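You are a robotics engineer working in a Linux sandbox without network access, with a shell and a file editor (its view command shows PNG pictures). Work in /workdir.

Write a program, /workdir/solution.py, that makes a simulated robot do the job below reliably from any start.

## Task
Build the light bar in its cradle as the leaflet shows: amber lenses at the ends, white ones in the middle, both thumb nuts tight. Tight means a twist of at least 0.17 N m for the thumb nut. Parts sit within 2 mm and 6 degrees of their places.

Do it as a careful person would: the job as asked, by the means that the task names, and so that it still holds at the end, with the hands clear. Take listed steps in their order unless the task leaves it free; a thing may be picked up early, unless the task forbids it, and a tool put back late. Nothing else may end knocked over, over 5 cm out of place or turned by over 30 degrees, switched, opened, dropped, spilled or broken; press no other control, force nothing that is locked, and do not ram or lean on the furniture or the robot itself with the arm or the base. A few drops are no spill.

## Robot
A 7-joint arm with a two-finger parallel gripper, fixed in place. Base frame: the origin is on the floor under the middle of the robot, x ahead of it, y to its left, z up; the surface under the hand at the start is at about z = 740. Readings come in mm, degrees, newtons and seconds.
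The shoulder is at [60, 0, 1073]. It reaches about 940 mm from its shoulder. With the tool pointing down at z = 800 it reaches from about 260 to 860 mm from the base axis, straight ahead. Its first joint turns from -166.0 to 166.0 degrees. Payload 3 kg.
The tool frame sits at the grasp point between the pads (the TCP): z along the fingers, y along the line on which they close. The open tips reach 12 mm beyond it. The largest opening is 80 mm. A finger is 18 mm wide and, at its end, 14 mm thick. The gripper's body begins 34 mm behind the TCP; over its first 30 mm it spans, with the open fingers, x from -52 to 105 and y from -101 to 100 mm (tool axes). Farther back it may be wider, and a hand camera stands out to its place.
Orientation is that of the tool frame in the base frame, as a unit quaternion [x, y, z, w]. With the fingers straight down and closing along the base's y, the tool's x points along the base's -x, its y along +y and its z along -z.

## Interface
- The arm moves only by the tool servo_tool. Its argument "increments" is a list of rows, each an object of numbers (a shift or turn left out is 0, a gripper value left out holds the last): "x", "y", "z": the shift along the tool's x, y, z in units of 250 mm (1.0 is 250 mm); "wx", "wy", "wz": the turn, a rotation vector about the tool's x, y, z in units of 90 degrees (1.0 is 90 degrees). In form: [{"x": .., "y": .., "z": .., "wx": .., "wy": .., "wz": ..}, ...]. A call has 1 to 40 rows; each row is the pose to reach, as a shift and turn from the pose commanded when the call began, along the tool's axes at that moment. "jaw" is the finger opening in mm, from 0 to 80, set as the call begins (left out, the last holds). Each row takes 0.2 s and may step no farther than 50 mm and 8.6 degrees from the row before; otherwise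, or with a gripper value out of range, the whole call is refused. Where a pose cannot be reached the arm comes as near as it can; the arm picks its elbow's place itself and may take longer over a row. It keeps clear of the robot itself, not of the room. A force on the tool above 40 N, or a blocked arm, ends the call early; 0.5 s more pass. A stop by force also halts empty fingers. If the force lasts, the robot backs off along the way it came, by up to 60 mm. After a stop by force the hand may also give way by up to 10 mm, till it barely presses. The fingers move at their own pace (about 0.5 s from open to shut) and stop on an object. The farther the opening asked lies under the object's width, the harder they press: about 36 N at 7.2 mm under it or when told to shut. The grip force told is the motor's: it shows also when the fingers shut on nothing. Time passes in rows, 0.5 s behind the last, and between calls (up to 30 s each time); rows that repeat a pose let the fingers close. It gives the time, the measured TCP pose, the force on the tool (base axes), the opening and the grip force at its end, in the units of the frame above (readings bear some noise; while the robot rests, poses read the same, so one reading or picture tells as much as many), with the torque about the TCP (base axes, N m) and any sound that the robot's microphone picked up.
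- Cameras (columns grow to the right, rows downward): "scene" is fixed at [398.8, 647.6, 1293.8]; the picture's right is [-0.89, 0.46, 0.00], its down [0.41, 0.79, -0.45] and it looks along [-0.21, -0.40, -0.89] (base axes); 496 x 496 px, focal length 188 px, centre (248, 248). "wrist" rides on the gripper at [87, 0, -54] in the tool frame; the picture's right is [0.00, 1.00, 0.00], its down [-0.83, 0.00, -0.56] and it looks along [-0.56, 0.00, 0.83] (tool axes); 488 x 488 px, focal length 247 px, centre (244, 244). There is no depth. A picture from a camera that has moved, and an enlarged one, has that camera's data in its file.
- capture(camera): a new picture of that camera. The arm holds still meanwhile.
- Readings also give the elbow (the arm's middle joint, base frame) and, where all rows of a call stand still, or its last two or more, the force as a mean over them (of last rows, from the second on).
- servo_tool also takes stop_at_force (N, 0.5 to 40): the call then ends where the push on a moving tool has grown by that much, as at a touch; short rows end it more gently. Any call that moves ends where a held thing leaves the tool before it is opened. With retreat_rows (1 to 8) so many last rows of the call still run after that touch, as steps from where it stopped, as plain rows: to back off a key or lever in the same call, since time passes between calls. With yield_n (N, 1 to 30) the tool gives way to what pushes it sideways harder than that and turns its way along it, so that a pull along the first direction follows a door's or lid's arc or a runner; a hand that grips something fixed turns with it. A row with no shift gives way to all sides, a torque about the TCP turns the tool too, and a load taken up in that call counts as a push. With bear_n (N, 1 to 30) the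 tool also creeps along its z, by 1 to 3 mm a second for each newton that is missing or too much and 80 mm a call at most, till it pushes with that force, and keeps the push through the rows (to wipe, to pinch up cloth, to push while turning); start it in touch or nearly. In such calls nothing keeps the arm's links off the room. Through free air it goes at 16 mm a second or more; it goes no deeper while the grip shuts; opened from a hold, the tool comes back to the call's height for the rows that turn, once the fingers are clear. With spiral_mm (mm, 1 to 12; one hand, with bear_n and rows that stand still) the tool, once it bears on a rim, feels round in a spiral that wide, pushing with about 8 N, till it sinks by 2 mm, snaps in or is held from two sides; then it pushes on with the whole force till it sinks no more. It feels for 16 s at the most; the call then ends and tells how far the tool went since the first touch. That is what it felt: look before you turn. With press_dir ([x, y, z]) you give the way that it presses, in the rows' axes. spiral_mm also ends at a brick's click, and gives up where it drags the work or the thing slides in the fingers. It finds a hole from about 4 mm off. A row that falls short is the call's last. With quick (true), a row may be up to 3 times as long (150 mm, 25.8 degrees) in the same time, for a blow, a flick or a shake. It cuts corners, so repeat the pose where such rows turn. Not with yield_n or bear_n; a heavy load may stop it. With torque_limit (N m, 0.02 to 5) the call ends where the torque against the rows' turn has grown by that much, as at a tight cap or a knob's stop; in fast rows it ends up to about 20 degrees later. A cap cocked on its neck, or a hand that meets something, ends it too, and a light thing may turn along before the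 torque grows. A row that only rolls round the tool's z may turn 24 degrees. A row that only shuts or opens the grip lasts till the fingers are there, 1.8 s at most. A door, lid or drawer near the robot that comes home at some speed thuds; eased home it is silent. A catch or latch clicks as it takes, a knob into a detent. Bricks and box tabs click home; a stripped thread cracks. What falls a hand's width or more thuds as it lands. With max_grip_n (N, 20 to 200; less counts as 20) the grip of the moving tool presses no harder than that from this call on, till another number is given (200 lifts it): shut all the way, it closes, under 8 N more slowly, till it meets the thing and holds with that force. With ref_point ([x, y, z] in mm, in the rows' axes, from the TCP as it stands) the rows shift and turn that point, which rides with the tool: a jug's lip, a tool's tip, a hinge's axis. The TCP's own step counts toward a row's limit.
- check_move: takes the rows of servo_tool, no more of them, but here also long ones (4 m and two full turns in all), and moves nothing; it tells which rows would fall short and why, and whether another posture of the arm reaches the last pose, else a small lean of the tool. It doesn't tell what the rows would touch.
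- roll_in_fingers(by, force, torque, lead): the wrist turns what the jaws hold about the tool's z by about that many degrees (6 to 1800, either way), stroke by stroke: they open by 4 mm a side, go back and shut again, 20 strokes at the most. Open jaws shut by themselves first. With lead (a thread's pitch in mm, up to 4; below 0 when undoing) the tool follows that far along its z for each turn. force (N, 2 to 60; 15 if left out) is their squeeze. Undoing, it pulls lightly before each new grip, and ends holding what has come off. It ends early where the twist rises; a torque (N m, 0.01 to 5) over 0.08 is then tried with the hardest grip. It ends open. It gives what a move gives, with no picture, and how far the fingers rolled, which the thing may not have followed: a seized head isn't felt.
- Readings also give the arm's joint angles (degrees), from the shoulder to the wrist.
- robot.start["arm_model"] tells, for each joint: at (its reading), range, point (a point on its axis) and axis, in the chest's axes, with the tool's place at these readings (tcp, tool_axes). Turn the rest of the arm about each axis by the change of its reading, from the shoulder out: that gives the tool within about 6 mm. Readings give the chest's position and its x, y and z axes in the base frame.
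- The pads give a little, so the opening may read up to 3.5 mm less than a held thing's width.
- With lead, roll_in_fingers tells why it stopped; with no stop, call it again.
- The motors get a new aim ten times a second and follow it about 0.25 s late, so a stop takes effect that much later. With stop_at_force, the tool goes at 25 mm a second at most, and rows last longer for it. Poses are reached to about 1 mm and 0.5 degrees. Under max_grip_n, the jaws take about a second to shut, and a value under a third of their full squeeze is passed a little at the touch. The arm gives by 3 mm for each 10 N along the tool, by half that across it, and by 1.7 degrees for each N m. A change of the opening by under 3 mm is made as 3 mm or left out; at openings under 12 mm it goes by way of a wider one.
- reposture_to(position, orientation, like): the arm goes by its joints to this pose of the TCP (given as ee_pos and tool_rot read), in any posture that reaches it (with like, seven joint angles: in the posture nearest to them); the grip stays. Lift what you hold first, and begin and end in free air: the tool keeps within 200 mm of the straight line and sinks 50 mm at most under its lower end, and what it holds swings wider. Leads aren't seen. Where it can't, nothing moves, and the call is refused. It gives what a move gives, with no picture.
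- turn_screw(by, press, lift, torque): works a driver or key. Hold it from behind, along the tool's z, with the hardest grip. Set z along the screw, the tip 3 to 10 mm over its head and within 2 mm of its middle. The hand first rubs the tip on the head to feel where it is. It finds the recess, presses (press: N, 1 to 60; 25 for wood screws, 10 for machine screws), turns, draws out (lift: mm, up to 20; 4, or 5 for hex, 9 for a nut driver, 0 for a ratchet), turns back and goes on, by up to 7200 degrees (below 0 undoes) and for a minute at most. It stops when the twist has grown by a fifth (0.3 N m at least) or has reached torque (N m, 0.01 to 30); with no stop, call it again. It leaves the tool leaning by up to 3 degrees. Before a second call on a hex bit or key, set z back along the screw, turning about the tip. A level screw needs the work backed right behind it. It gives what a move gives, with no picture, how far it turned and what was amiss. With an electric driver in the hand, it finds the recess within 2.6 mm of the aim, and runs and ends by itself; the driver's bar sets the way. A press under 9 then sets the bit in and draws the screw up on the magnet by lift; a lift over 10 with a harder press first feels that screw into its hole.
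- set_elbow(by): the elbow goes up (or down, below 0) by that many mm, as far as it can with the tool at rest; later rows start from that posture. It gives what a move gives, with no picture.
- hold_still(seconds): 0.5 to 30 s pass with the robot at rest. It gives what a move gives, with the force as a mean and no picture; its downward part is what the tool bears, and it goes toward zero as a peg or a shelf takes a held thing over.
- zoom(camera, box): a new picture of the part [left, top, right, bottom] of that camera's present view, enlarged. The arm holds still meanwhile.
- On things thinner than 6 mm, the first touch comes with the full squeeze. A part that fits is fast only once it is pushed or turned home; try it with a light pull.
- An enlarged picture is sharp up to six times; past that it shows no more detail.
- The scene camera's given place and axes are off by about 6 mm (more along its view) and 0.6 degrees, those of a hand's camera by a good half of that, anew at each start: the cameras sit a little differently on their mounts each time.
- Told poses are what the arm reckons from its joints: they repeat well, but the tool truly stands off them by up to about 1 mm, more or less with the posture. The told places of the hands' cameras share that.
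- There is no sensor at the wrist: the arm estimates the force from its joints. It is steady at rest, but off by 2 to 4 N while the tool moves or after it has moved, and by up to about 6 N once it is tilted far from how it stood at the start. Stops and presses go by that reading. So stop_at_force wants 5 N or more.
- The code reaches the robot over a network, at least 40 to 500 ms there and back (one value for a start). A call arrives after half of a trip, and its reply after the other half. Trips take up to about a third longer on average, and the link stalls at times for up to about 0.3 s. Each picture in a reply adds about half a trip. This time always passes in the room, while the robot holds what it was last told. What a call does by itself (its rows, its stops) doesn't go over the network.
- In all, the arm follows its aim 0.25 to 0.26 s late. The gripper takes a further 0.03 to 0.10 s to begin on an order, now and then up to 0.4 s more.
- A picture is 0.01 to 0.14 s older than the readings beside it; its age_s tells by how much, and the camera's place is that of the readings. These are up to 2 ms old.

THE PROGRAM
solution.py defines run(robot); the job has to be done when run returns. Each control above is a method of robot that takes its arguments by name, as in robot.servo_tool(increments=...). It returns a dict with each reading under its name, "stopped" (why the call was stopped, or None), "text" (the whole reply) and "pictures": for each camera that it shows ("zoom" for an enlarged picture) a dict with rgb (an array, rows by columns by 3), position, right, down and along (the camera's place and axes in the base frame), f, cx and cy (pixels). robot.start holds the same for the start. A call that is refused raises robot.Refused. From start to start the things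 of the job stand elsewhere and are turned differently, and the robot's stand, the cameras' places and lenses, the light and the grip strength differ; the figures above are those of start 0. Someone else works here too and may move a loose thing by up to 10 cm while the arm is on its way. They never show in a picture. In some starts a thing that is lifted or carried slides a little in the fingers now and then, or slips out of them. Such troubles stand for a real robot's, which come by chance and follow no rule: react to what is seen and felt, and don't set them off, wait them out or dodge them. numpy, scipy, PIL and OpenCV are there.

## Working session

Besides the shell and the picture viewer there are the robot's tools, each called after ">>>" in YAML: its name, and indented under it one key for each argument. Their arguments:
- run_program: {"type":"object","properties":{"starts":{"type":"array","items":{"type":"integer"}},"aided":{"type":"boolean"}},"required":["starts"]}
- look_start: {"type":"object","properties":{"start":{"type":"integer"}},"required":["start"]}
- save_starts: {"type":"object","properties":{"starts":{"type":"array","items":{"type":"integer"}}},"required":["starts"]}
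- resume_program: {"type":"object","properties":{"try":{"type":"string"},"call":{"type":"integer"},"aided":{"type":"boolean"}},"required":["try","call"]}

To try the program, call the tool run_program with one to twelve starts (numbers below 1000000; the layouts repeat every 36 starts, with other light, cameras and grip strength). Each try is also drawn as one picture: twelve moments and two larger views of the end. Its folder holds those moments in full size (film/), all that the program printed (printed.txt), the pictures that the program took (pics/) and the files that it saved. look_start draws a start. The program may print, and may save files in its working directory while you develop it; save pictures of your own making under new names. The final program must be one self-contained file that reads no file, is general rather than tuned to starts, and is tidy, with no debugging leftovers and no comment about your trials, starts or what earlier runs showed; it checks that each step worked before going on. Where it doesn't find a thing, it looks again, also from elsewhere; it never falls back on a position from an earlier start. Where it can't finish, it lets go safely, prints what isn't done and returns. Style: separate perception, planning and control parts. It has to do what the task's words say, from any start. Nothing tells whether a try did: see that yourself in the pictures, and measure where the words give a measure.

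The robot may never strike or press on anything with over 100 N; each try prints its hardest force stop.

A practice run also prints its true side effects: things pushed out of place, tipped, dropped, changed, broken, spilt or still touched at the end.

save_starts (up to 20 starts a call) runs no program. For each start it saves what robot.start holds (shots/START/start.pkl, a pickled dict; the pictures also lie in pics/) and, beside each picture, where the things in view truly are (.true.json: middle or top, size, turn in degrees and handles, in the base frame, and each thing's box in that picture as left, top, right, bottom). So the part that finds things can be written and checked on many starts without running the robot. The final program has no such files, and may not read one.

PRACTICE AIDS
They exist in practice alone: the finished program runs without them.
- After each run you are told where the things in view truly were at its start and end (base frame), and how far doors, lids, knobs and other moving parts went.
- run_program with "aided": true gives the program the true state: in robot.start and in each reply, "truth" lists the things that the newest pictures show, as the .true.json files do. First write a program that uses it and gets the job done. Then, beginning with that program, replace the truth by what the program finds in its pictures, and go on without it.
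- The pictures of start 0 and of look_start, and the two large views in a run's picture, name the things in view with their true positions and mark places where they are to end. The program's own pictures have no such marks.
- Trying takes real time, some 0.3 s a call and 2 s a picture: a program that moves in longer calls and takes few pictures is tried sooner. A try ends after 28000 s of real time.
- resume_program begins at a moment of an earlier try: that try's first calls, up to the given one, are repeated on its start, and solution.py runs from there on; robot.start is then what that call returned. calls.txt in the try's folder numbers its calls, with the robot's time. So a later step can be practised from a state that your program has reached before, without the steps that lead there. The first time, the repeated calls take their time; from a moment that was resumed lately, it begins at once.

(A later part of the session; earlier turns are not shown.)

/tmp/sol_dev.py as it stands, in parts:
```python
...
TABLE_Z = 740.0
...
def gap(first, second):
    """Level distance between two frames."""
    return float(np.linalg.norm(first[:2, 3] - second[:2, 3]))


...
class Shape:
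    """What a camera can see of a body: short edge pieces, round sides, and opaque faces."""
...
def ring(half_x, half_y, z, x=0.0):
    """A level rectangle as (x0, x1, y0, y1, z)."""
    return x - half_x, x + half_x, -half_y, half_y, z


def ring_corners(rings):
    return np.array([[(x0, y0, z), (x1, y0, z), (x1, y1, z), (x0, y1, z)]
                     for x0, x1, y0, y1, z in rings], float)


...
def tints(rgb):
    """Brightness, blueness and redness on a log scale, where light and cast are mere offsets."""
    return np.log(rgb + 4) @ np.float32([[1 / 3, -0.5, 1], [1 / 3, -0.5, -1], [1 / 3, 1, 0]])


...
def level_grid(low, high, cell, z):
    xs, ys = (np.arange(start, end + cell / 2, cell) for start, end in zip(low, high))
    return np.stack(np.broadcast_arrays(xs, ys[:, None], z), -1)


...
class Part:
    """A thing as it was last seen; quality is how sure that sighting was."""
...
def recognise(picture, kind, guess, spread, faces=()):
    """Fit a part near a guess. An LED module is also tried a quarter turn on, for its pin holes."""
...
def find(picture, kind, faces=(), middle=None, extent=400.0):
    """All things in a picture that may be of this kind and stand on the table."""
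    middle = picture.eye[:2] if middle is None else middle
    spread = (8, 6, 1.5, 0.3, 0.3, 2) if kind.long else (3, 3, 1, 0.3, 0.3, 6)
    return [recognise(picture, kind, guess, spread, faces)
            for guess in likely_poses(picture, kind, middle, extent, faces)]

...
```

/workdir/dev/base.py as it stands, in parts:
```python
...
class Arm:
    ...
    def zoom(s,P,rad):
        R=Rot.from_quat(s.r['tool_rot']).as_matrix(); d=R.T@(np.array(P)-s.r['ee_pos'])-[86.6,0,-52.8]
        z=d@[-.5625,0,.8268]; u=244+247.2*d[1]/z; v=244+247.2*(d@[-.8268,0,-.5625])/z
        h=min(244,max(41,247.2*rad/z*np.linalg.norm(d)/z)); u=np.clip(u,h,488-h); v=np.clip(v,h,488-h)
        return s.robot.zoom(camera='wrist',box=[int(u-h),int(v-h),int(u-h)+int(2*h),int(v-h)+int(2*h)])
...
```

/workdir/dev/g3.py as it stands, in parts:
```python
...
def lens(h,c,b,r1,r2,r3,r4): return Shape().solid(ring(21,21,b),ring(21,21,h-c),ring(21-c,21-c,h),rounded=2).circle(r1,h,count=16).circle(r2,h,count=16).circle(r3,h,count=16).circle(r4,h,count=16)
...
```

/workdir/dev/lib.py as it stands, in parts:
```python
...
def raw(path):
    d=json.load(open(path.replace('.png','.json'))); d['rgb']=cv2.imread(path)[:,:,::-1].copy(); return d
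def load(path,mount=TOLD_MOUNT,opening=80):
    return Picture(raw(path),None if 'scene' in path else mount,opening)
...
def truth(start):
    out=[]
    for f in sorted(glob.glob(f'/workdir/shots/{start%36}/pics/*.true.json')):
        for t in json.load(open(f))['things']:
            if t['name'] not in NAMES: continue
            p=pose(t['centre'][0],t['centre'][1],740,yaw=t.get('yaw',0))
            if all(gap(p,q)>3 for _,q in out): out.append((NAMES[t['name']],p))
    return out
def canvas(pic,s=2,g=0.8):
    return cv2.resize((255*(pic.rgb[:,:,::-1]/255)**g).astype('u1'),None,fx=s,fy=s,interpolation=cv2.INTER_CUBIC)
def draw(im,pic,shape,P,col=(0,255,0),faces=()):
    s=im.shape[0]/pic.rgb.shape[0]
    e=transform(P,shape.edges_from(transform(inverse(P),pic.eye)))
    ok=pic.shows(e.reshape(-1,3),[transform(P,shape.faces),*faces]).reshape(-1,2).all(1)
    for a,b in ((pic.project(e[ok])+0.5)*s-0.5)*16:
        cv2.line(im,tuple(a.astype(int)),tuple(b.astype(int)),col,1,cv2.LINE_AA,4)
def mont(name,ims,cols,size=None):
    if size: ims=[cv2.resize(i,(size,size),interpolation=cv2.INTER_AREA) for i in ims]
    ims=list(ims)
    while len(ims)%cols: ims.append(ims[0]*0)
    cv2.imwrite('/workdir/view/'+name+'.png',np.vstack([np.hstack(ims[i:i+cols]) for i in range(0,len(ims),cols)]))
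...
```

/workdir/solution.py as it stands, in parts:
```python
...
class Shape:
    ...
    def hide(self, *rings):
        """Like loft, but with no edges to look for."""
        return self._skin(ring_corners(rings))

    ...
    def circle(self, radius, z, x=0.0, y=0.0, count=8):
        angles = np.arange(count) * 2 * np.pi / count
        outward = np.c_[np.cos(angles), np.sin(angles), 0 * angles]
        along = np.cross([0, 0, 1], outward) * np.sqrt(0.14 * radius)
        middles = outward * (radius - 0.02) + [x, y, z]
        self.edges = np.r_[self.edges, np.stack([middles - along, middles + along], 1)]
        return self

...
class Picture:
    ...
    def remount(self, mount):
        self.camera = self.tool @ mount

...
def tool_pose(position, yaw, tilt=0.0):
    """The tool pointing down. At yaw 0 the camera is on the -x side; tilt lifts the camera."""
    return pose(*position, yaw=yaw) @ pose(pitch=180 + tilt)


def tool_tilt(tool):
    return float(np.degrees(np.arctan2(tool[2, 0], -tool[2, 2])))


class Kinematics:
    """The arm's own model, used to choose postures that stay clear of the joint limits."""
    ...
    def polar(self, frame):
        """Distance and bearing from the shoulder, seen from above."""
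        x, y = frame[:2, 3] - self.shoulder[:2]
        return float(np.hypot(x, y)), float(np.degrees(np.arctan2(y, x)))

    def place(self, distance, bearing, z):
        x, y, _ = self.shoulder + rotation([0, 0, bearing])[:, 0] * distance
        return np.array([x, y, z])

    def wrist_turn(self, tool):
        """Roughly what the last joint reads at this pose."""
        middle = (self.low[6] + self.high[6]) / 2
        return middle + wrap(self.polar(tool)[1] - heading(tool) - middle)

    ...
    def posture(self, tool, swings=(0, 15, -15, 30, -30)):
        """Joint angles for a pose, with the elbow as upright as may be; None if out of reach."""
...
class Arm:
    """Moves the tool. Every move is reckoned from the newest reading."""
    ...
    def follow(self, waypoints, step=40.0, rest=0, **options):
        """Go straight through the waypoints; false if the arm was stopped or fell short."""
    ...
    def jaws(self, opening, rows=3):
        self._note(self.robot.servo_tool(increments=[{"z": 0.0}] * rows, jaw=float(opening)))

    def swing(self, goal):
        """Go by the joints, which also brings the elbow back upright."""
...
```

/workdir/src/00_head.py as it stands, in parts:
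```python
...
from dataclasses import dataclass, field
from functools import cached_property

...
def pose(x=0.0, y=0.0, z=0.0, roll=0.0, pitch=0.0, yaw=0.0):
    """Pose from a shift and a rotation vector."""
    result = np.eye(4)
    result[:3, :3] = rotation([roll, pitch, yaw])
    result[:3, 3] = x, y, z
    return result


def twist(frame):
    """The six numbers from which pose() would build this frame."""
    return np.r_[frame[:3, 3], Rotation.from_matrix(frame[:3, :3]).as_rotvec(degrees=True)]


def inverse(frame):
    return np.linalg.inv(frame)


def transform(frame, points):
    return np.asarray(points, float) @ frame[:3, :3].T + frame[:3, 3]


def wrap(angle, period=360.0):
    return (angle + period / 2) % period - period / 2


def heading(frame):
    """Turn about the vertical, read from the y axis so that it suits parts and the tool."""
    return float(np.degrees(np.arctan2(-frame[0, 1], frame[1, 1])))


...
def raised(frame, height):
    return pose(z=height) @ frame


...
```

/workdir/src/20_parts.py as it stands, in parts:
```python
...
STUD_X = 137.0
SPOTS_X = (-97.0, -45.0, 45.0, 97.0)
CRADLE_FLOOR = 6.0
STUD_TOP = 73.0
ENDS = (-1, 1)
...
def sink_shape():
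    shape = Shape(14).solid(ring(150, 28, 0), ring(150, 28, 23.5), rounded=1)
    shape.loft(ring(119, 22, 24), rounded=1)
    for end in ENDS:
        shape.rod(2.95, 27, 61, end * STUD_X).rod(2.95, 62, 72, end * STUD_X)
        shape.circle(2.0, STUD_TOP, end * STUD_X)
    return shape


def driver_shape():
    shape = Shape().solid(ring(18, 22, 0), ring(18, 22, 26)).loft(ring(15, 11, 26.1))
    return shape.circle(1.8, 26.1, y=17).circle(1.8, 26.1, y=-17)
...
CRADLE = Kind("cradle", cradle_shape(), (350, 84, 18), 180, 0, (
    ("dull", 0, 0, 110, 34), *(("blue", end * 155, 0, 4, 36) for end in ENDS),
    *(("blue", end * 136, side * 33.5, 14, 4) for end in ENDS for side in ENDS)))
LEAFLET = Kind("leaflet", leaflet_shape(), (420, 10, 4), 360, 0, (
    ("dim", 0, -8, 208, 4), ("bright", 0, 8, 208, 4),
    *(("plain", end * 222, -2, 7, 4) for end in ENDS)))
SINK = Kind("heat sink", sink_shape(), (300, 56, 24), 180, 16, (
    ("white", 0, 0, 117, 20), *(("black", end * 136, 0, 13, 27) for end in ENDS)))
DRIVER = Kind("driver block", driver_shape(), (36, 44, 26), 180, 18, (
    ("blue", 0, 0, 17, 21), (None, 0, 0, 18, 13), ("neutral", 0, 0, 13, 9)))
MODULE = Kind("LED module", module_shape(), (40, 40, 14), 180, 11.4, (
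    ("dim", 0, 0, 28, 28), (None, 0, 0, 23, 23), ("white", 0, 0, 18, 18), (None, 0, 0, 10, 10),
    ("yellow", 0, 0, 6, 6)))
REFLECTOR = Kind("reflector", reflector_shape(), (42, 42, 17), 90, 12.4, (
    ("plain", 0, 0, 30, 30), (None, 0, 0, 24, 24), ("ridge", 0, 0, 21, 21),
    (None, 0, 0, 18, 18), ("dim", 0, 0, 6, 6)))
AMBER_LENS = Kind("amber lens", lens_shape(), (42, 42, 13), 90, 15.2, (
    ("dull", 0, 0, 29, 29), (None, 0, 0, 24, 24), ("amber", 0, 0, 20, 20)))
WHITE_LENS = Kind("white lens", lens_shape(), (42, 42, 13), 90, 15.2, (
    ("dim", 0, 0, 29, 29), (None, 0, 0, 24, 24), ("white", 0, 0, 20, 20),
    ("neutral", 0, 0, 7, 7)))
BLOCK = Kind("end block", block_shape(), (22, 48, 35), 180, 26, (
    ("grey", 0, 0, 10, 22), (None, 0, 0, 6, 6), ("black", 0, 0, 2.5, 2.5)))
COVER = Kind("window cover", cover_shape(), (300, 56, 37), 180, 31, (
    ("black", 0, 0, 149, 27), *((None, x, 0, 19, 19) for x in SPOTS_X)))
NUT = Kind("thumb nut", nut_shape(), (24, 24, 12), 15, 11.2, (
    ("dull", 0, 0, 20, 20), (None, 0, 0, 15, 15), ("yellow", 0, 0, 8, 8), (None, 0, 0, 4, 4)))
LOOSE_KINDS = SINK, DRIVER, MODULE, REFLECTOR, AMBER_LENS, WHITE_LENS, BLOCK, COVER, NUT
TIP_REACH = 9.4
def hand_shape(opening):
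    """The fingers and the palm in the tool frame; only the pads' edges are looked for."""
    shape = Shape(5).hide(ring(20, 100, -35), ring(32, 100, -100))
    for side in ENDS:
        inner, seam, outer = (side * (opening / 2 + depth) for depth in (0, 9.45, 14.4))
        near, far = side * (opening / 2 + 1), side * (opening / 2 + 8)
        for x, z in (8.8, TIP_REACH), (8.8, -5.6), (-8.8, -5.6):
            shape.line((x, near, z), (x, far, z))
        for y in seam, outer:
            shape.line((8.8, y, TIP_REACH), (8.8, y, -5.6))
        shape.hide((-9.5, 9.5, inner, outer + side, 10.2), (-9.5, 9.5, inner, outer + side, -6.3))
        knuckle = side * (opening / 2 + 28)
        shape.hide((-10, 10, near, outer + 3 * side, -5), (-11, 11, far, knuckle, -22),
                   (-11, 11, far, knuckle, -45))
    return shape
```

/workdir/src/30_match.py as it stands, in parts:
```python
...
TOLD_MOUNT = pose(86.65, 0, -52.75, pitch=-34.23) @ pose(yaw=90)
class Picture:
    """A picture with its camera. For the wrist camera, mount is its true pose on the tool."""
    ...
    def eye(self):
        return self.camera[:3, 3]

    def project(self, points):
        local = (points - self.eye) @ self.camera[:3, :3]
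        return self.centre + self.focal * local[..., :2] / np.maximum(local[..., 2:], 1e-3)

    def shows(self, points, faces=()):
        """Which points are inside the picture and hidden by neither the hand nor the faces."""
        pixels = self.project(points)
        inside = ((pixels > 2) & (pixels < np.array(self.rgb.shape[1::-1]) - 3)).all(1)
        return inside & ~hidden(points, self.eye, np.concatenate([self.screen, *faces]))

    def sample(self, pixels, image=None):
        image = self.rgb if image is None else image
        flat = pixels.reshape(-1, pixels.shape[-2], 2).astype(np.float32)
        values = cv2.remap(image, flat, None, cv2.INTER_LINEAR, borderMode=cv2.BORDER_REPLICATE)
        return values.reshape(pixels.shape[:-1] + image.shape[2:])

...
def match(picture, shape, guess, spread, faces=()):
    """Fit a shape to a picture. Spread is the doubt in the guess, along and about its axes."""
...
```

```bash
cd /workdir && cat > src/38_calib.py <<'EOF'


def match_fingers(picture):
    """Where the pads seem to be; any offset from the tool is the camera's own."""
    pads = Shape()
    pads.edges = hand_shape(picture.opening).edges
    picture.screen = pads.faces
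    return match(picture, pads, picture.tool, (3.5, 3.5, 4, 0.3, 0.3, 0.3))


def whitener(fit, slack):
    """The matrix that turns an error in a fitted pose into standard deviations."""
    covariance = np.linalg.inv(fit.information + 1e-6 * np.eye(6)) + np.diag(np.square(slack))
    return np.linalg.inv(np.linalg.cholesky(covariance))


def calibrate(finger_views, cradle_views):
    """The wrist camera's true mount and the cradle's pose, from (picture, match) pairs."""
    first = cradle_views[0][1].pose
    level = pose(*first[:2, 3], TABLE_Z, yaw=heading(first))
    slacks = [np.repeat([0.08, 0.1], 3)] * len(finger_views)
    slacks += [np.repeat([0.3, 0.05], 3)] * len(cradle_views)
    views = [(picture.tool, inverse(picture.camera) @ fit.pose, whitener(fit, slack))
             for (picture, fit), slack in zip(finger_views + cradle_views, slacks)]

    def errors(values):
        mount, cradle = TOLD_MOUNT @ pose(*values[:6]), level @ pose(*values[6:])
        rows = [values / (4, 4, 4, 0.4, 0.4, 0.4, 50, 50, 1.0, 0.1, 0.1, 10)]
        for index, (tool, seen, weight) in enumerate(views):
            body = tool if index < len(finger_views) else cradle
            rows.append(weight @ twist(inverse(tool @ mount @ seen) @ body))
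        return np.concatenate(rows)

    best = least_squares(errors, least_squares(errors, np.zeros(12)).x, loss="soft_l1", f_scale=2).x
    calibrate.errors = errors(best)  #DEV
    return TOLD_MOUNT @ pose(*best[:6]), level @ pose(*best[6:])


def table_tint(pictures, cradle):
    """The table's colour, from a band around the cradle."""
    points = level_grid((-205, -65), (205, 65), 5.0, 0.0).reshape(-1, 3)
    band = transform(cradle, points[(abs(points[:, :2]) > (183, 48)).any(1)])
    samples = [view.sample(view.project(band))[view.shows(band)] for view in pictures]
    return np.median(tints(np.concatenate(samples)), 0)
EOF
cat > dev/t7.py <<'EOF'
from lib import *
ims=[]; CAL={}
for s in 0,8,16,21:
    fs=sorted(glob.glob(f'/workdir/runs/011_start{s}/pics/*.png'))
    w=float(open(f'/workdir/runs/011_start{s}/printed.txt').read().split()[-1])
    cr=max(find(load(fs[0]),CRADLE,middle=np.array([400.,0]),extent=700.),key=lambda p:p.quality).pose
    fv=[(p,match_fingers(p)) for p in (load(fs[-2]),load(fs[-1],opening=w))]
    m0=inverse(fv[1][1].pose)@fv[1][0].camera
    cv=[]
    for f in fs[2:5]+fs[-4:-2]:
        p=load(f,m0); m=match(p,CRADLE.shape,pose(*cr[:2,3],740,yaw=heading(cr)),[10,10,2,.4,.4,1.5] if not cv else [3,3,2,.4,.4,1]); print(f[-13:],m.support,m.pieces)
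        if m.support>.5: cv.append((p,m)); cr=m.pose
    mount,cr=calibrate(fv,cv); print(s,mount[:3,3]-TOLD_MOUNT[:3,3],twist(inverse(TOLD_MOUNT)@mount)[3:],twist(cr)); print(calibrate.errors.reshape(-1,6))
    tint=table_tint([p for p,_ in cv],cr); print(tint,[table_tint([p],cr) for p,_ in cv]); CAL[s]=mount,cr,tint
pickle.dump(CAL,open('/tmp/cal.pkl','wb'))
EOF
cat > dev/t8.py <<'EOF'
from lib import *
import collections
CAL=pickle.load(open('/tmp/cal.pkl','rb')); G=collections.defaultdict(list); B=collections.defaultdict(list); ims=[]
for s,(mount,cr,tint) in CAL.items():
    fs=sorted(glob.glob(f'/workdir/runs/011_start{s}/pics/*.png'))[1:13]; T=truth(s)
    P=[Picture(raw(f),mount,80,tint) for f in fs]; t=time.time()
    L=sorted([(q,i) for i,p in enumerate(P[:4]) for q in find(p,LEAFLET)],key=lambda q:-q[0].quality)
    print(s,'leaflet',[(i,round(q.quality,2),round(q.fit.support,2),q.fit.pieces,twist(q.pose)[[0,1,5]]) for q,i in L[:5]])
    faces=[transform(L[0][0].pose,LEAFLET.shape.faces)]; im=canvas(P[L[0][1]]); draw(im,P[L[0][1]],LEAFLET.shape,L[0][0].pose); ims.append(im)
    for i,p in enumerate(P):
        for k in LOOSE_KINDS:
            if k.long!=(i<4): continue
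            F=find(p,k,faces)
            for q in F:
                ok=any(kk is k and gap(q.pose,tp)<4 and abs(wrap(heading(tp)-heading(q.pose),k.symmetry))<4 for kk,tp in T)
                (G if ok else B)[k.name].append((round(q.quality,2),round(q.fit.support,2),s,i,*q.pose[:2,3].round().astype(int).tolist(),[kk.name for kk,tp in T if gap(tp,q.pose)<20]))
            for kk,tp in T:
                if kk is k and p.shows(transform(tp,ring_corners([ring(k.size[0]/2+5,k.size[1]/2+5,k.size[2])])[0])).all() and not any(gap(q.pose,tp)<4 for q in F): print('missed',s,i,k.name)
    print(time.time()-t)
for k in G.keys()|B.keys():
    print(k,'good',len(G[k]),np.percentile([g[0] for g in G[k]] or [0],[0,10,50,100]))
    for b in sorted(B[k],reverse=True)[:20 if k in('thumb nut','end block') else 4]: print('    ',*b)
mont('l',ims,2,700)
EOF
cd dev; python3 t7.py; python3 t8.py
```

```text
002_wrist.png 0.7494684964228591 116
004_wrist.png 0.759281974714809 184
007_wrist.png 0.7298702399054399 132
024_wrist.png 0.6199060870385282 172
/026_zoom.png 0.7974096305796738 102
0 [ 1.75  0.12 -3.04] [-0.02 -0.01  0.06] [326.28 467.97 739.85   0.07  -0.03 135.04]
[[ 0.03  0.07 -0.88 -0.06 -0.01  0.14]
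 [-0.01  0.   -0.15  0.01 -0.58 -0.  ]
 [-0.3   0.    0.14 -0.14 -0.12  0.06]
 [ 0.63 -0.17 -0.09 -0.07  0.12 -0.03]
 [ 0.24  0.32  0.22 -0.18  0.35 -0.47]
 [-0.25 -0.93 -0.47  0.91 -0.04  0.63]
 [-1.08  0.11  0.19 -0.12  0.11 -0.47]
 [-0.36  0.23  0.46 -0.04 -0.22  0.62]
 [ 0.72  0.29 -0.24 -0.36  0.27 -0.37]]
[ 4.38 -0.2   0.05] [array([ 4.3 , -0.21,  0.05], dtype=float32), array([ 4.43, -0.2 ,  0.05], dtype=float32), array([ 4.39, -0.19,  0.04], dtype=float32), array([ 4.34, -0.21,  0.05], dtype=float32), array([ 4.4 , -0.19,  0.04], dtype=float32)]
002_wrist.png 0.8247158980959577 63
005_wrist.png 0.9193642050943429 106
007_wrist.png 0.710077457692111 157
024_wrist.png 0.623456404219553 184
/026_zoom.png 0.8046618259905276 121
8 [-0.94 -0.17 -1.07] [-0.17 -0.01 -0.01] [ 432.46 -220.44  740.29   -0.     -0.01   45.05]
[[-0.04  0.34 -0.09 -0.42 -0.03 -0.01]
 [-0.03  0.01  0.29 -0.07 -0.11 -0.01]
 [-0.67 -0.08  0.34 -0.1   0.03  0.17]
 [ 1.53 -0.04 -0.3  -0.12  0.32  0.02]
 [-0.11 -0.38  0.24 -0.14 -0.13 -0.24]
 [-0.15 -0.46 -0.08  0.57 -0.01  0.26]
 [-0.85  0.38 -0.96 -0.15 -0.04  0.3 ]
 [-0.3   0.16  0.02  0.45 -0.29  0.3 ]
 [ 1.51  0.05  0.37 -0.42  0.2  -0.52]]
[ 4.54 -0.2   0.07] [array([ 4.58, -0.2 ,  0.07], dtype=float32), array([ 4.57, -0.2 ,  0.07], dtype=float32), array([ 4.57, -0.2 ,  0.07], dtype=float32), array([ 4.49, -0.21,  0.07], dtype=float32), array([ 4.54, -0.2 ,  0.07], dtype=float32)]
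002_wrist.png 0.7767383926489551 193
005_wrist.png 0.6902584425488298 181
007_wrist.png 0.8584414260087385 92
024_wrist.png 0.7473521368457594 181
/026_zoom.png 0.7946445266600906 113
16 [ 4.85  2.63 -4.62] [-0.04  0.24 -0.02] [561.72  50.23 740.05   0.06  -0.04  90.12]
[[ 0.66 -0.35 -1.64 -0.11  0.61 -0.04]
 [ 0.   -0.03  0.05  0.14 -0.68  0.03]
 [-1.04 -0.17  0.18  0.14 -0.09 -0.32]
 [ 0.88 -0.2  -0.13  0.49  0.15 -0.04]
 [-0.02 -0.36  0.71  0.57  0.2   1.23]
 [ 0.42  0.74 -0.3  -0.33  0.4   0.25]
 [-0.03 -0.02  0.04 -0.07 -0.21  0.07]
 [-0.01  0.45 -0.08 -0.29  0.55 -1.04]
 [ 0.23 -0.54 -0.32 -0.24  0.04  0.08]]
[ 4.38 -0.24  0.06] [array([ 4.32, -0.24,  0.06], dtype=float32), array([ 4.44, -0.24,  0.06], dtype=float32), array([ 4.47, -0.23,  0.06], dtype=float32), array([ 4.32, -0.24,  0.06], dtype=float32), array([ 4.39, -0.24,  0.06], dtype=float32)]
002_wrist.png 0.7012102544424225 157
004_wrist.png 0.6487486180536374 31
007_wrist.png 0.0 0
023_wrist.png 0.8715391185941151 142
/025_zoom.png 0.8278480870377746 132
21 [-0.42 -3.38  3.69] [ 0.45 -0.05 -0.15] [461.16   0.75 740.15   0.03   0.    90.08]
[[-0.85 -0.43  0.82  1.14 -0.13 -0.37]
 [ 0.02  0.02  0.15  0.21 -0.17  0.01]
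 [-0.7   0.27  0.08  0.08 -0.58 -0.16]
 [ 1.1   0.04 -0.46 -0.51 -0.29  0.07]
 [ 0.04  0.05 -0.36 -0.47  0.11  0.15]
 [-0.05  0.   -0.16  0.   -0.01 -0.41]
 [-0.34 -0.42 -0.18 -0.49 -0.07  0.17]
 [ 0.09  0.19  0.38 -0.08  0.18 -0.14]]
[ 4.41 -0.21  0.03] [array([ 4.48, -0.19,  0.02], dtype=float32), array([ 4.3 , -0.21,  0.03], dtype=float32), array([ 4.42, -0.21,  0.03], dtype=float32), array([ 4.36, -0.21,  0.03], dtype=float32)]
0 leaflet [(3, np.float64(0.97), np.float64(0.97), 19, array([433.67, 595.75, -44.9 ])), (2, np.float64(0.89), np.float64(0.97), 32, array([435.27, 591.66, -44.79])), (0, np.float64(0.85), np.float64(0.93), 31, array([435.44, 592.39, -44.95])), (1, np.float64(0.67), np.float64(0.76), 22, array([468.2 , 561.33, -44.8 ])), (2, np.float64(0.56), np.float64(0.64), 18, array([216.33, 416.84, 140.81]))]
missed 0 3 window cover
15.982357263565063
8 leaflet [(2, np.float64(0.97), np.float64(0.97), 33, array([ 512.57, -455.4 , -130.74])), (3, np.float64(0.96), np.float64(0.96), 21, array([ 512.64, -456.05, -130.56])), (2, np.float64(0.73), np.float64(0.79), 22, array([ 488.3 , -224.88,   44.94])), (0, np.float64(0.52), np.float64(0.58), 33, array([ 479.73, -495.9 , -130.65])), (1, np.float64(0.47), np.float64(0.52), 19, array([ 441.39, -540.62, -130.71]))]
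missed 8 0 window cover
15.971065521240234
16 leaflet [(1, np.float64(0.9), np.float64(0.92), 17, array([792.56,  55.52, -93.92])), (1, np.float64(0.69), np.float64(0.93), 14, array([793.68,  82.89, -94.05])), (0, np.float64(0.44), np.float64(0.63), 28, array([521.08,  62.49, -90.04])), (0, np.float64(0.37), np.float64(0.57), 31, array([521.54, 106.75, -90.14])), (1, np.float64(0.32), np.float64(0.49), 32, array([520.05, 115.84, -90.09]))]
11.052188634872437
21 leaflet [(0, np.float64(0.27), np.float64(0.34), 25, array([592.82, 572.51, -90.32])), (1, np.float64(0.26), np.float64(0.43), 34, array([707.76, 269.99, -91.26])), (2, np.float64(0.24), np.float64(0.44), 35, array([507.93, 645.96,  -4.37])), (3, np.float64(0.23), np.float64(0.37), 15, array([ 550.09,  474.65, -109.55])), (2, np.float64(0.21), np.float64(0.37), 50, array([684.  , 529.8 ,  90.59]))]
10.605385065078735
window cover good 7 [0.27 0.27 0.5  0.74]
     0.39 0.4 16 0 320 140 []
     0.38 0.4 16 0 320 92 []
     0.33 0.51 8 3 578 -257 []
     0.32 0.42 8 0 518 -296 []
driver block good 6 [0.73 0.73 0.78 0.89]
     0.39 0.39 16 10 572 196 []
     0.37 0.37 16 11 572 196 []
     0.36 0.36 16 11 550 196 []
     0.35 0.35 16 10 550 196 []
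amber lens good 16 [0.53 0.55 0.69 0.8 ]
     0.18 0.23 16 5 642 -279 ['amber lens']
     0.17 0.34 21 4 738 -199 []
white lens good 16 [0.55 0.59 0.67 0.83]
     0.33 0.38 16 5 463 -144 []
     0.32 0.37 21 8 718 149 []
     0.31 0.43 8 8 850 -250 ['reflector']
     0.31 0.39 0 4 428 376 []
heat sink good 11 [0.64 0.66 0.71 0.75]
     0.17 0.29 0 3 93 200 []
     0.14 0.29 8 0 425 -208 []
     0.14 0.28 8 3 422 -216 []
     0.11 0.23 16 1 543 52 []
end block good 6 [0.44 0.45 0.52 0.65]
     0.63 0.63 16 4 640 -173 []
     0.6 0.6 16 5 640 -173 []
     0.56 0.56 21 5 409 -308 []
     0.56 0.56 0 4 453 268 []
     0.54 0.54 16 6 640 -174 []
     0.51 0.52 0 5 452 267 []
     0.47 0.47 0 7 453 268 []
     0.46 0.47 0 6 453 268 []
     0.39 0.41 8 4 307 -583 []
     0.33 0.36 21 4 642 -152 []
     0.3 0.54 21 6 747 -19 []
     0.29 0.44 21 8 733 -8 []
     0.29 0.4 21 7 380 -39 []
     0.29 0.35 16 9 338 142 []
     0.29 0.33 0 11 103 464 []
     0.29 0.33 0 10 124 490 []
     0.28 0.44 0 11 109 487 []
     0.28 0.39 8 5 218 -261 []
     0.28 0.32 16 8 678 105 ['window cover']
     0.27 0.36 16 8 734 27 []
LED module good 42 [0.74 0.77 0.82 0.93]
reflector good 31 [0.39 0.54 0.67 0.81]
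     0.39 0.49 21 10 660 336 ['LED module']
     0.37 0.45 8 10 588 -25 ['LED module']
     0.36 0.44 8 10 716 36 ['LED module']
     0.34 0.47 21 11 502 314 ['LED module']
thumb nut good 0 [0. 0. 0. 0.]
     0.83 0.84 16 5 572 -166 []
     0.79 0.8 16 4 572 -166 []
     0.77 0.78 21 6 445 -208 []
     0.77 0.77 21 7 445 -208 []
     0.76 0.77 21 5 445 -208 []
     0.76 0.77 16 6 573 -166 []
     0.75 0.75 16 7 573 -166 []
     0.74 0.74 21 4 622 -211 []
     0.74 0.74 21 4 445 -208 []
     0.72 0.72 8 5 313 -417 []
     0.69 0.69 8 4 313 -417 []
     0.68 0.68 16 6 711 -95 []
     0.67 0.67 21 6 621 -211 []
     0.65 0.67 8 4 389 -421 []
     0.63 0.64 8 6 389 -420 []
     0.63 0.64 0 4 694 434 []
     0.63 0.63 0 4 616 309 []
     0.61 0.61 8 6 313 -417 []
     0.54 0.55 8 7 313 -416 []
     0.4 0.5 16 9 439 338 ['LED module']
```

```bash
cd /workdir && python3 - <<'EOF'
s=open('src/20_parts.py').read()
s=s.replace("(0, 9.45, 14.4)","(0, 9.4, 14.35)")
s=s.replace('''        shape.circle(2.0, STUD_TOP, end * STUD_X)
    return shape
''','''        shape.circle(2.0, STUD_TOP, end * STUD_X)
        for x, y in (0, end * 17), *((spot + end * 16, 0) for spot in SPOTS_X):
            shape.circle(1.5, 24, x, y, count=12).hide(*((x - 1.4, x + 1.4, y - 1.4, y + 1.4, z)
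                                                         for z in (24.8, 30)))
    return shape
''')
s=s.replace('''    ("grey", 0, 0, 10, 22), (None''','''    ("plain", 0, 0, 25, 38), (None, 0, 0, 18, 31),
    ("grey", 0, 0, 10, 22), (None''')
s=s.replace('''    ("black", 0, 0, 149, 27), *((None, x''','''    ("plain", 0, 0, 168, 46), (None, 0, 0, 158, 36),
    ("black", 0, 0, 149, 27), *((None, x''')
open('src/20_parts.py','w').write(s)
EOF
cat > src/40_bench.py <<'EOF'


class Eye:
    """Takes pictures with the wrist camera, from wherever the arm stands."""

    def __init__(self, robot, arm):
        self.robot, self.arm = robot, arm
        self.mount, self.table_tint = TOLD_MOUNT, None
        self.lens = robot.start["pictures"]["wrist"]

    def wide(self):
        return self._picture(self.robot.capture(camera="wrist")["pictures"]["wrist"])

    def close(self, points):
        """An enlarged picture of the square that holds these points."""
        local = transform(inverse(self.arm.tool @ self.mount), points)
        full = len(self.lens["rgb"])
        pixels = np.clip(full / 2 + self.lens["f"] * local[:, :2] / np.maximum(local[:, 2:], 1),
                         0, full)
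        side = int(max(np.ptp(pixels, axis=0).max(), full / 4))
        corner = np.clip((pixels.min(0) + pixels.max(0) - side) / 2, 0, full - side).astype(int)
        reply = self.robot.zoom(camera="wrist", box=np.r_[corner, corner + side].tolist())
        return self._picture(reply["pictures"]["zoom"])

    def _picture(self, data):
        return Picture(data, self.mount, self.arm.opening, self.table_tint)


def corners(part, margin=0.0):
    """The corners of the box around a part."""
    half_x, half_y, _ = np.array(part.kind.size) / 2 + margin
    rings = ring(half_x, half_y, 0), ring(half_x, half_y, part.kind.size[2])
    return transform(part.pose, ring_corners(rings).reshape(-1, 3))


def faces_of(parts):
    return [transform(part.pose, part.kind.shape.faces) for part in parts]


def overlap(first, second):
    """Whether either part's middle lies on the other's footprint."""
    return any((abs((inverse(one.pose) @ other.pose)[:2, 3])
                < np.array(one.kind.size[:2]) / 2 + 8).all()
               for one, other in ((first, second), (second, first)))


class Bench:
    """What is known to stand on the table."""

    def __init__(self, cradle):
        self.cradle = cradle
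        self.scenery, self.loose, self.built = [], [], [cradle]

    def everything(self, but=None):
        return [part for part in self.scenery + self.built + self.loose if part is not but]

    def spot_leaflet(self, pictures):
        """The leaflet faces the robot from behind the cradle; it has to suit all the pictures."""
        def backing(part):
            fits = [match(view, LEAFLET.shape, part.pose, (2, 2, 1, 0.3, 0.3, 0.3))
                    for view in pictures]
            return sum((fit.support - 0.55) * fit.pieces for fit in fits)

        found = [part for view in pictures for part in find(view, LEAFLET) if part.quality > 0.5
                 and (inverse(self.cradle.pose) @ part.pose)[1, 3] > 80]
        self.scenery = [part for part in sorted(found, key=backing)[-1:] if backing(part) > 0]

    def spot(self, picture, kinds):
        """Add the loose parts of these kinds that a picture shows."""
        faces = faces_of(self.scenery + self.built)
        for kind in kinds:
            for part in find(picture, kind, faces):
                if part.quality > FAIR and not any(overlap(part, other) for other in self.built):
                    self.enter(part)

    def enter(self, part):
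        rivals = [other for other in self.loose if overlap(part, other)]
        if all(other.quality < part.quality for other in rivals):
            self.loose = [other for other in self.loose if other not in rivals] + [part]


FAIR = 0.38
EOF
cat > src/55_plan.py <<'EOF'


@dataclass(eq=False)
class Step:
    """Put a part of this kind on the part of an earlier step, at this offset in that one's frame.

    Entry is how far above its seat the part first meets a guide.
    """
    kind: Kind
    base: "Step | None"
    offset: np.ndarray
    entry: float = 0.0
    part: "Part | None" = None

    @property
    def seat(self):
        return self.base.part.pose @ self.offset


def leaflet_steps(cradle):
    sink = Step(SINK, Step(CRADLE, None, pose(), part=cradle), pose(z=CRADLE_FLOOR), 12)
    modules = [Step(MODULE, sink, pose(x, z=24), 7) for x in SPOTS_X]
    reflectors = [Step(REFLECTOR, module, pose(z=10), 4) for module in modules]
    colours = AMBER_LENS, WHITE_LENS, WHITE_LENS, AMBER_LENS
    return [sink, Step(DRIVER, sink, pose(z=24), 7), *modules, *reflectors,
            *(Step(kind, base, pose(z=12), 5) for kind, base in zip(colours, reflectors)),
            *(Step(BLOCK, sink, pose(end * STUD_X, z=24), STUD_TOP - 24) for end in ENDS),
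            Step(COVER, sink, pose(z=25), 34),
            *(Step(NUT, sink, pose(end * STUD_X, z=62), STUD_TOP - 62) for end in ENDS)]


@cache
def surface_points(kind):
    """Points all over a kind's faces, to keep the hand clear of."""
    spacing = 14.0 if kind is LEAFLET else 5.0
    clouds = []
    for a, b, c, d in kind.shape.faces:
        u, v = (np.linspace(0, 1, int(np.linalg.norm(side) / spacing) + 2)[:, None]
                for side in (b - a, d - a))
        near, far = a + u * (b - a), d + u * (c - d)
        clouds.append((near + v[:, None] * (far - near)).reshape(-1, 3))
    points = np.concatenate(clouds)
    return points[np.unique(np.rint(points / 2.5), axis=0, return_index=True)[1]]


def cloud_of(parts):
    return np.concatenate([transform(part.pose, surface_points(part.kind)) for part in parts])


def hand_boxes(opening):
    """The hand as boxes (x0, x1, y0, y1, z0, z1) in the tool frame, for its y > 0 half."""
    inner = opening / 2
    return np.array([(-9, 9, inner, inner + 14.5, -6, TIP_REACH),
                     (-10, 10, inner, inner + 22, -14, -6), (-11, 11, inner, inner + 28, -35, -14),
                     (-24, 24, 0, 101, -64, -34), (-52, 34, 0, 104, -110, -48),
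                     (34, 107, 0, 48, -110, -36), (-75, 75, 0, 75, -330, -110)])


def box_clearance(boxes, points):
    """Least distance from the points to the boxes; below zero inside."""
    beyond = np.maximum(boxes[:, None, ::2] - points, points - boxes[:, None, 1::2])
    distances = np.linalg.norm(np.maximum(beyond, 0), axis=2) + np.minimum(beyond.max(2), 0)
    return float(distances.min(initial=50.0))


def clearance(tool, opening, cloud):
    points = transform(inverse(tool), cloud)
    points[:, 1] = abs(points[:, 1])
    near = (abs(points[:, 0]) < 125) & (points[:, 1] < 125) & (points[:, 2] < 30)
    return box_clearance(hand_boxes(opening), points[near])


@dataclass
class Grasp:
    tool: np.ndarray
    opening: float
    width: float


def plan_grasp(kinematics, part, cloud):
    """The grasp across a part that leans least and leaves the most room."""
    options = []
    width = part.kind.size[1]
    for turn, tilt in itertools.product(np.arange(0, 360, max(part.kind.symmetry, 30)),
                                        (0, 10, -10, 20, -20, 30, -28, 40)):
        sine, cosine = np.sin(np.radians(tilt)), np.cos(np.radians(tilt))
        height = max(part.kind.grip_z, 1.8 + TIP_REACH * cosine + 8.8 * abs(sine))
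        tool = tool_pose(part.pose[:3, 3] + [0, 0, height], heading(part.pose) + turn, tilt)
        for slack in 7, 4:
            room = min(clearance(tool, width + 2 * slack, cloud), slack)
            cost = abs(tilt) + 60 / max(room, 0.1) + 0.02 * abs(kinematics.wrist_turn(tool) + 45)
            options.append((cost, room, Grasp(tool, width + 2 * slack, width)))
    for _, room, grasp in sorted(options, key=lambda option: option[0]):
        if room > 1 and all(kinematics.posture(raised(grasp.tool, z)) is not None for z in (0, 70)):
            return grasp
    return None


def route(kinematics, start, goal, z):
    """A level path around the robot, from over one tool pose to over another."""
    first, last = (np.array([*kinematics.polar(tool), kinematics.wrist_turn(tool), tool_tilt(tool)])
                   for tool in (start, goal))
    _, sweep, roll, tip = last - first
    count = int(max(gap(start, goal) / 32, np.hypot(sweep - roll, tip) / 7.4)) + 2
    return [tool_pose(kinematics.place(distance, bearing, z), bearing - wrist, tilt)
            for distance, bearing, wrist, tilt in np.linspace(first, last, count)]
EOF
sed -i 's/from functools import cached_property/from functools import cache, cached_property/' src/00_head.py
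cat > dev/e5.py <<'EOF'

np.set_printoptions(precision=2,suppress=True,linewidth=170)
LOG=open('log.txt','w')
def note(*a): print(*a,file=LOG,flush=True)
def run(robot):
    K=Kinematics(robot.start); a=Arm(robot,K); eye=Eye(robot,a)
    def st(tag): r=a.reading; note('   ',tag,r['time_s'],r['ee_pos'],'F',r['force'],'T',r['torque'],'w',r['gripper_width'],r['finger_force'],r['stopped'],[k for k in r if 'sound' in k and note(r[k])])
    def travel(goal):
        t=a.tool; z=max(885,goal[2,3])
        if t[2,3]<880: a.follow([raised(t,885-t[2,3])])
        if not a.swing(raised(goal,z-goal[2,3])): note('no swing'); a.follow(route(K,a.tool,goal,z))
        if z>goal[2,3]+1: a.follow([goal])
    cr=max(find(Picture(robot.start['pictures']['scene']),CRADLE,middle=np.array([400.,0]),extent=700.),key=lambda p:p.quality).pose
    b=K.polar(cr)[1]; cr=pose(*cr[:2,3],TABLE_Z,yaw=b-90+wrap(heading(cr)-b+90,180)); n=heading(cr)+90
    a.follow([raised(a.tool,max(0,1040-a.tool[2,3]))])
    wides=[];tiles=[]
    for x in (300,60,-180,-420):
        r,b=K.polar(cr@pose(x)); a.swing(tool_pose(K.place(min(r,700),b,1030),n+90,20))
        wides.append(eye.wide())
        for box in [0,10,300,310],[188,10,488,310]: tiles.append(eye._picture(robot.zoom(camera='wrist',box=box)['pictures']['zoom']))
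    cv=[];fv=[]
    for d,x,z in (90,60,860),(0,0,900),(-90,-60,860):
        a.swing(tool_pose(transform(cr,[x,0,z-740]),n+d))
        if not fv:
            for o in 20,80:
                a.jaws(o); p=eye.close(transform(a.tool,[(20,-o/2-25,0),(-20,o/2+25,0)])); fv.append((p,match_fingers(p)))
            eye.mount=inverse(fv[0][1].pose)@fv[0][0].camera
        p=eye.close(corners(Part(CRADLE,cr),15)); m=match(p,CRADLE.shape,cr,[8,8,2,.4,.4,1.5] if not cv else [3,3,2,.4,.4,1]); note('cradle',m.support,m.pieces); cv.append((p,m)); cr=m.pose
    eye.mount,cr=calibrate(fv,cv); note(twist(inverse(TOLD_MOUNT)@eye.mount),twist(cr),'\n',calibrate.errors.reshape(-1,6))
    eye.table_tint=table_tint([p for p,_ in cv],cr)
    for p in wides+tiles: p.remount(eye.mount); p.table_tint=eye.table_tint
    B=Bench(Part(CRADLE,cr,1)); B.spot_leaflet(wides)
    for p in wides: B.spot(p,[SINK,COVER])
    for p in tiles: B.spot(p,[k for k in LOOSE_KINDS if not k.long])
    for p in B.everything(): note(p.kind.name,twist(p.pose),round(p.quality,2))
    import pickle; pickle.dump((eye.mount,cr,eye.table_tint),open('cal.pkl','wb'))
    for step in leaflet_steps(B.cradle):
        k=step.kind; part=max([p for p in B.loose if p.kind is k],key=lambda p:p.quality); note('==',k.name)
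        g=plan_grasp(K,part,cloud_of(B.everything(part))); note('grasp',heading(g.tool),tool_tilt(g.tool),g.opening)
        travel(raised(g.tool,90 if k.long else 50))
        p=eye.close(corners(part,25)); q=recognise(p,k,part.pose,(2,2,1,.3,.3,2),faces_of(B.everything(part))); note('look',twist(inverse(part.pose)@q.pose),q.quality,q.fit.support)
        part.pose=q.pose; g=plan_grasp(K,part,cloud_of(B.everything(part)))
        a.follow([raised(g.tool,35),g.tool],step=5,jaw=g.opening,stop_at_force=10); st('down'); note('err',twist(inverse(g.tool)@a.tool))
        a.jaws(0,4); st('shut'); held=inverse(a.tool)@part.pose; B.loose.remove(part)
        cloud=cloud_of(B.everything())
        opts=[step.seat@pose(yaw=t) for t in np.arange(0,360,k.symmetry)]
        def merit(t):
            tool=step.seat@pose(yaw=t)@inverse(held)
            return -99 if K.posture(tool) is None else min(clearance(tool,g.width+8,cloud),6)-3*np.sign((inverse(cr)@tool)[0,3]+1)*(inverse(cr)@tool)[0,0]
        t=max(np.arange(0,360,k.symmetry),key=merit); note('merit',[round(merit(u),1) for u in np.arange(0,360,k.symmetry)]); held=held@pose(yaw=-t)
        hover=raised(step.seat,step.entry+(25 if k in(BLOCK,COVER,NUT) else 45))@inverse(held)
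        z=max(hover[2,3],835+k.grip_z)
        a.follow([raised(a.tool,z-a.tool[2,3])],step=25); st('up')
        a.follow(route(K,a.tool,hover,z)+[hover]); st('hover')
        p=eye.close(np.r_[corners(Part(k,a.tool@held),8),corners(Part(k,step.seat),25)])
        m=match(p,k.shape,a.tool@held,(1.5,1,1.5,1,3,1.5)); note('held',twist(inverse(a.tool@held)@m.pose),m.support,m.pieces); held=inverse(p.tool)@m.pose
        base=step.base.part; mb=match(p,base.kind.shape,base.pose,(.7,.7,.7,.15,.15,.3),faces_of([Part(k,m.pose)]+[x for x in B.built if x is not base])); note('base',twist(inverse(base.pose)@mb.pose),mb.support,mb.pieces); base.pose=mb.pose
        goal=step.seat@inverse(held)
        a.follow([raised(goal,step.entry+4)],step=15); note('err',twist(inverse(raised(goal,step.entry+4))@a.tool)); st('near')
        a.follow([raised(goal,step.entry+2),raised(goal,-4)],step=2,stop_at_force=8); st('in'); note('err',twist(inverse(goal)@a.tool))
        p=eye.close(corners(Part(k,a.tool@held),15)); m=match(p,k.shape,a.tool@held,(1.5,1,1.5,1,3,1.5),faces_of(B.built)); note('seated',twist(inverse(step.seat)@m.pose),m.support,m.pieces)
        if k is NUT:
            for i in range(4):
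                r=robot.roll_in_fingers(by=1800,force=15,torque=0.25,lead=1.0); a.reading=r; note(r['text']); eye.close(corners(Part(k,step.seat),15))
                if 'twist' in r['text'] or r['stopped']: break
        a.jaws(g.width+8); st('open')
        a.follow([raised(a.tool,50)],step=20)
        p=eye.close(corners(Part(k,step.seat),15)); m=match(p,k.shape,step.seat,(1,1,1.5,1,1,1.5),faces_of(B.built)); note('left',twist(inverse(step.seat)@m.pose),m.support,m.pieces)
        step.part=Part(k,pose(*m.pose[:2,3],step.seat[2,3],yaw=heading(m.pose))); B.built.append(step.part)
EOF
cat src/*.py dev/e5.py > solution.py
```

```text
(no output)
```

>>> run_program:
  starts: [2]
  aided: true

```text
start 2: the program ran to its end; ended at 1006 s after 331 calls; force stops 2, the hardest at 40 N; side effects: none; picture: runs/012_start2/film.png
truly, at the start (base frame, mm): finned heat sink middle [332.0, 56.0, 776.0], turned -87.0 degrees; driver block middle [442.0, -225.0, 753.0], turned 0.0 degrees; square led module middle [346.0, 265.0, 747.0], turned 56.0 degrees; square reflector middle [365.0, 384.0, 748.0], turned 110.0 degrees; amber lens middle [394.0, -371.0, 746.0], turned -44.0 degrees; square led module middle [361.0, 467.0, 747.0], turned 111.0 degrees; square reflector middle [628.0, 473.0, 748.0], turned -143.0 degrees; white lens middle [309.0, -350.0, 746.0], turned -108.0 degrees; square led module middle [462.0, 460.0, 747.0], turned -28.0 degrees; square reflector middle [443.0, 340.0, 748.0], turned -166.0 degrees; white lens middle [473.0, -337.0, 746.0], turned 133.0 degrees; square led module middle [529.0, 354.0, 747.0], turned 46.0 degrees; square reflector middle [711.0, 348.0, 748.0], turned -106.0 degrees; amber lens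 middle [616.0, -394.0, 746.0], turned 124.0 degrees; window cover middle [585.0, 75.0, 759.0], turned 86.0 degrees; end block middle [595.0, -225.0, 758.0], turned -5.0 degrees
truly, at the end (base frame, mm): finned heat sink middle [462.0, 50.0, 782.0], turned 90.0 degrees; amber lens middle [462.0, 146.0, 798.0], turned 90.0 degrees; square led module middle [361.0, 467.0, 747.0], turned 111.0 degrees; white lens middle [461.0, 5.0, 798.0], turned -180.0 degrees; white lens middle [462.0, 94.0, 798.0], turned 180.0 degrees; amber lens middle [465.0, -49.0, 795.0], turned 0.0 degrees; window cover middle [462.0, 49.0, 790.0], turned -90.0 degrees; end block middle [463.0, 186.0, 788.0], turned 89.0 degrees; thumb nut middle [462.0, 187.0, 814.0], turned -41.0 degrees; thumb nut middle [462.0, -87.0, 814.0], turned -2.0 degrees; leaflet middle [784.0, 10.0, 873.0], turned -94.0 degrees
```

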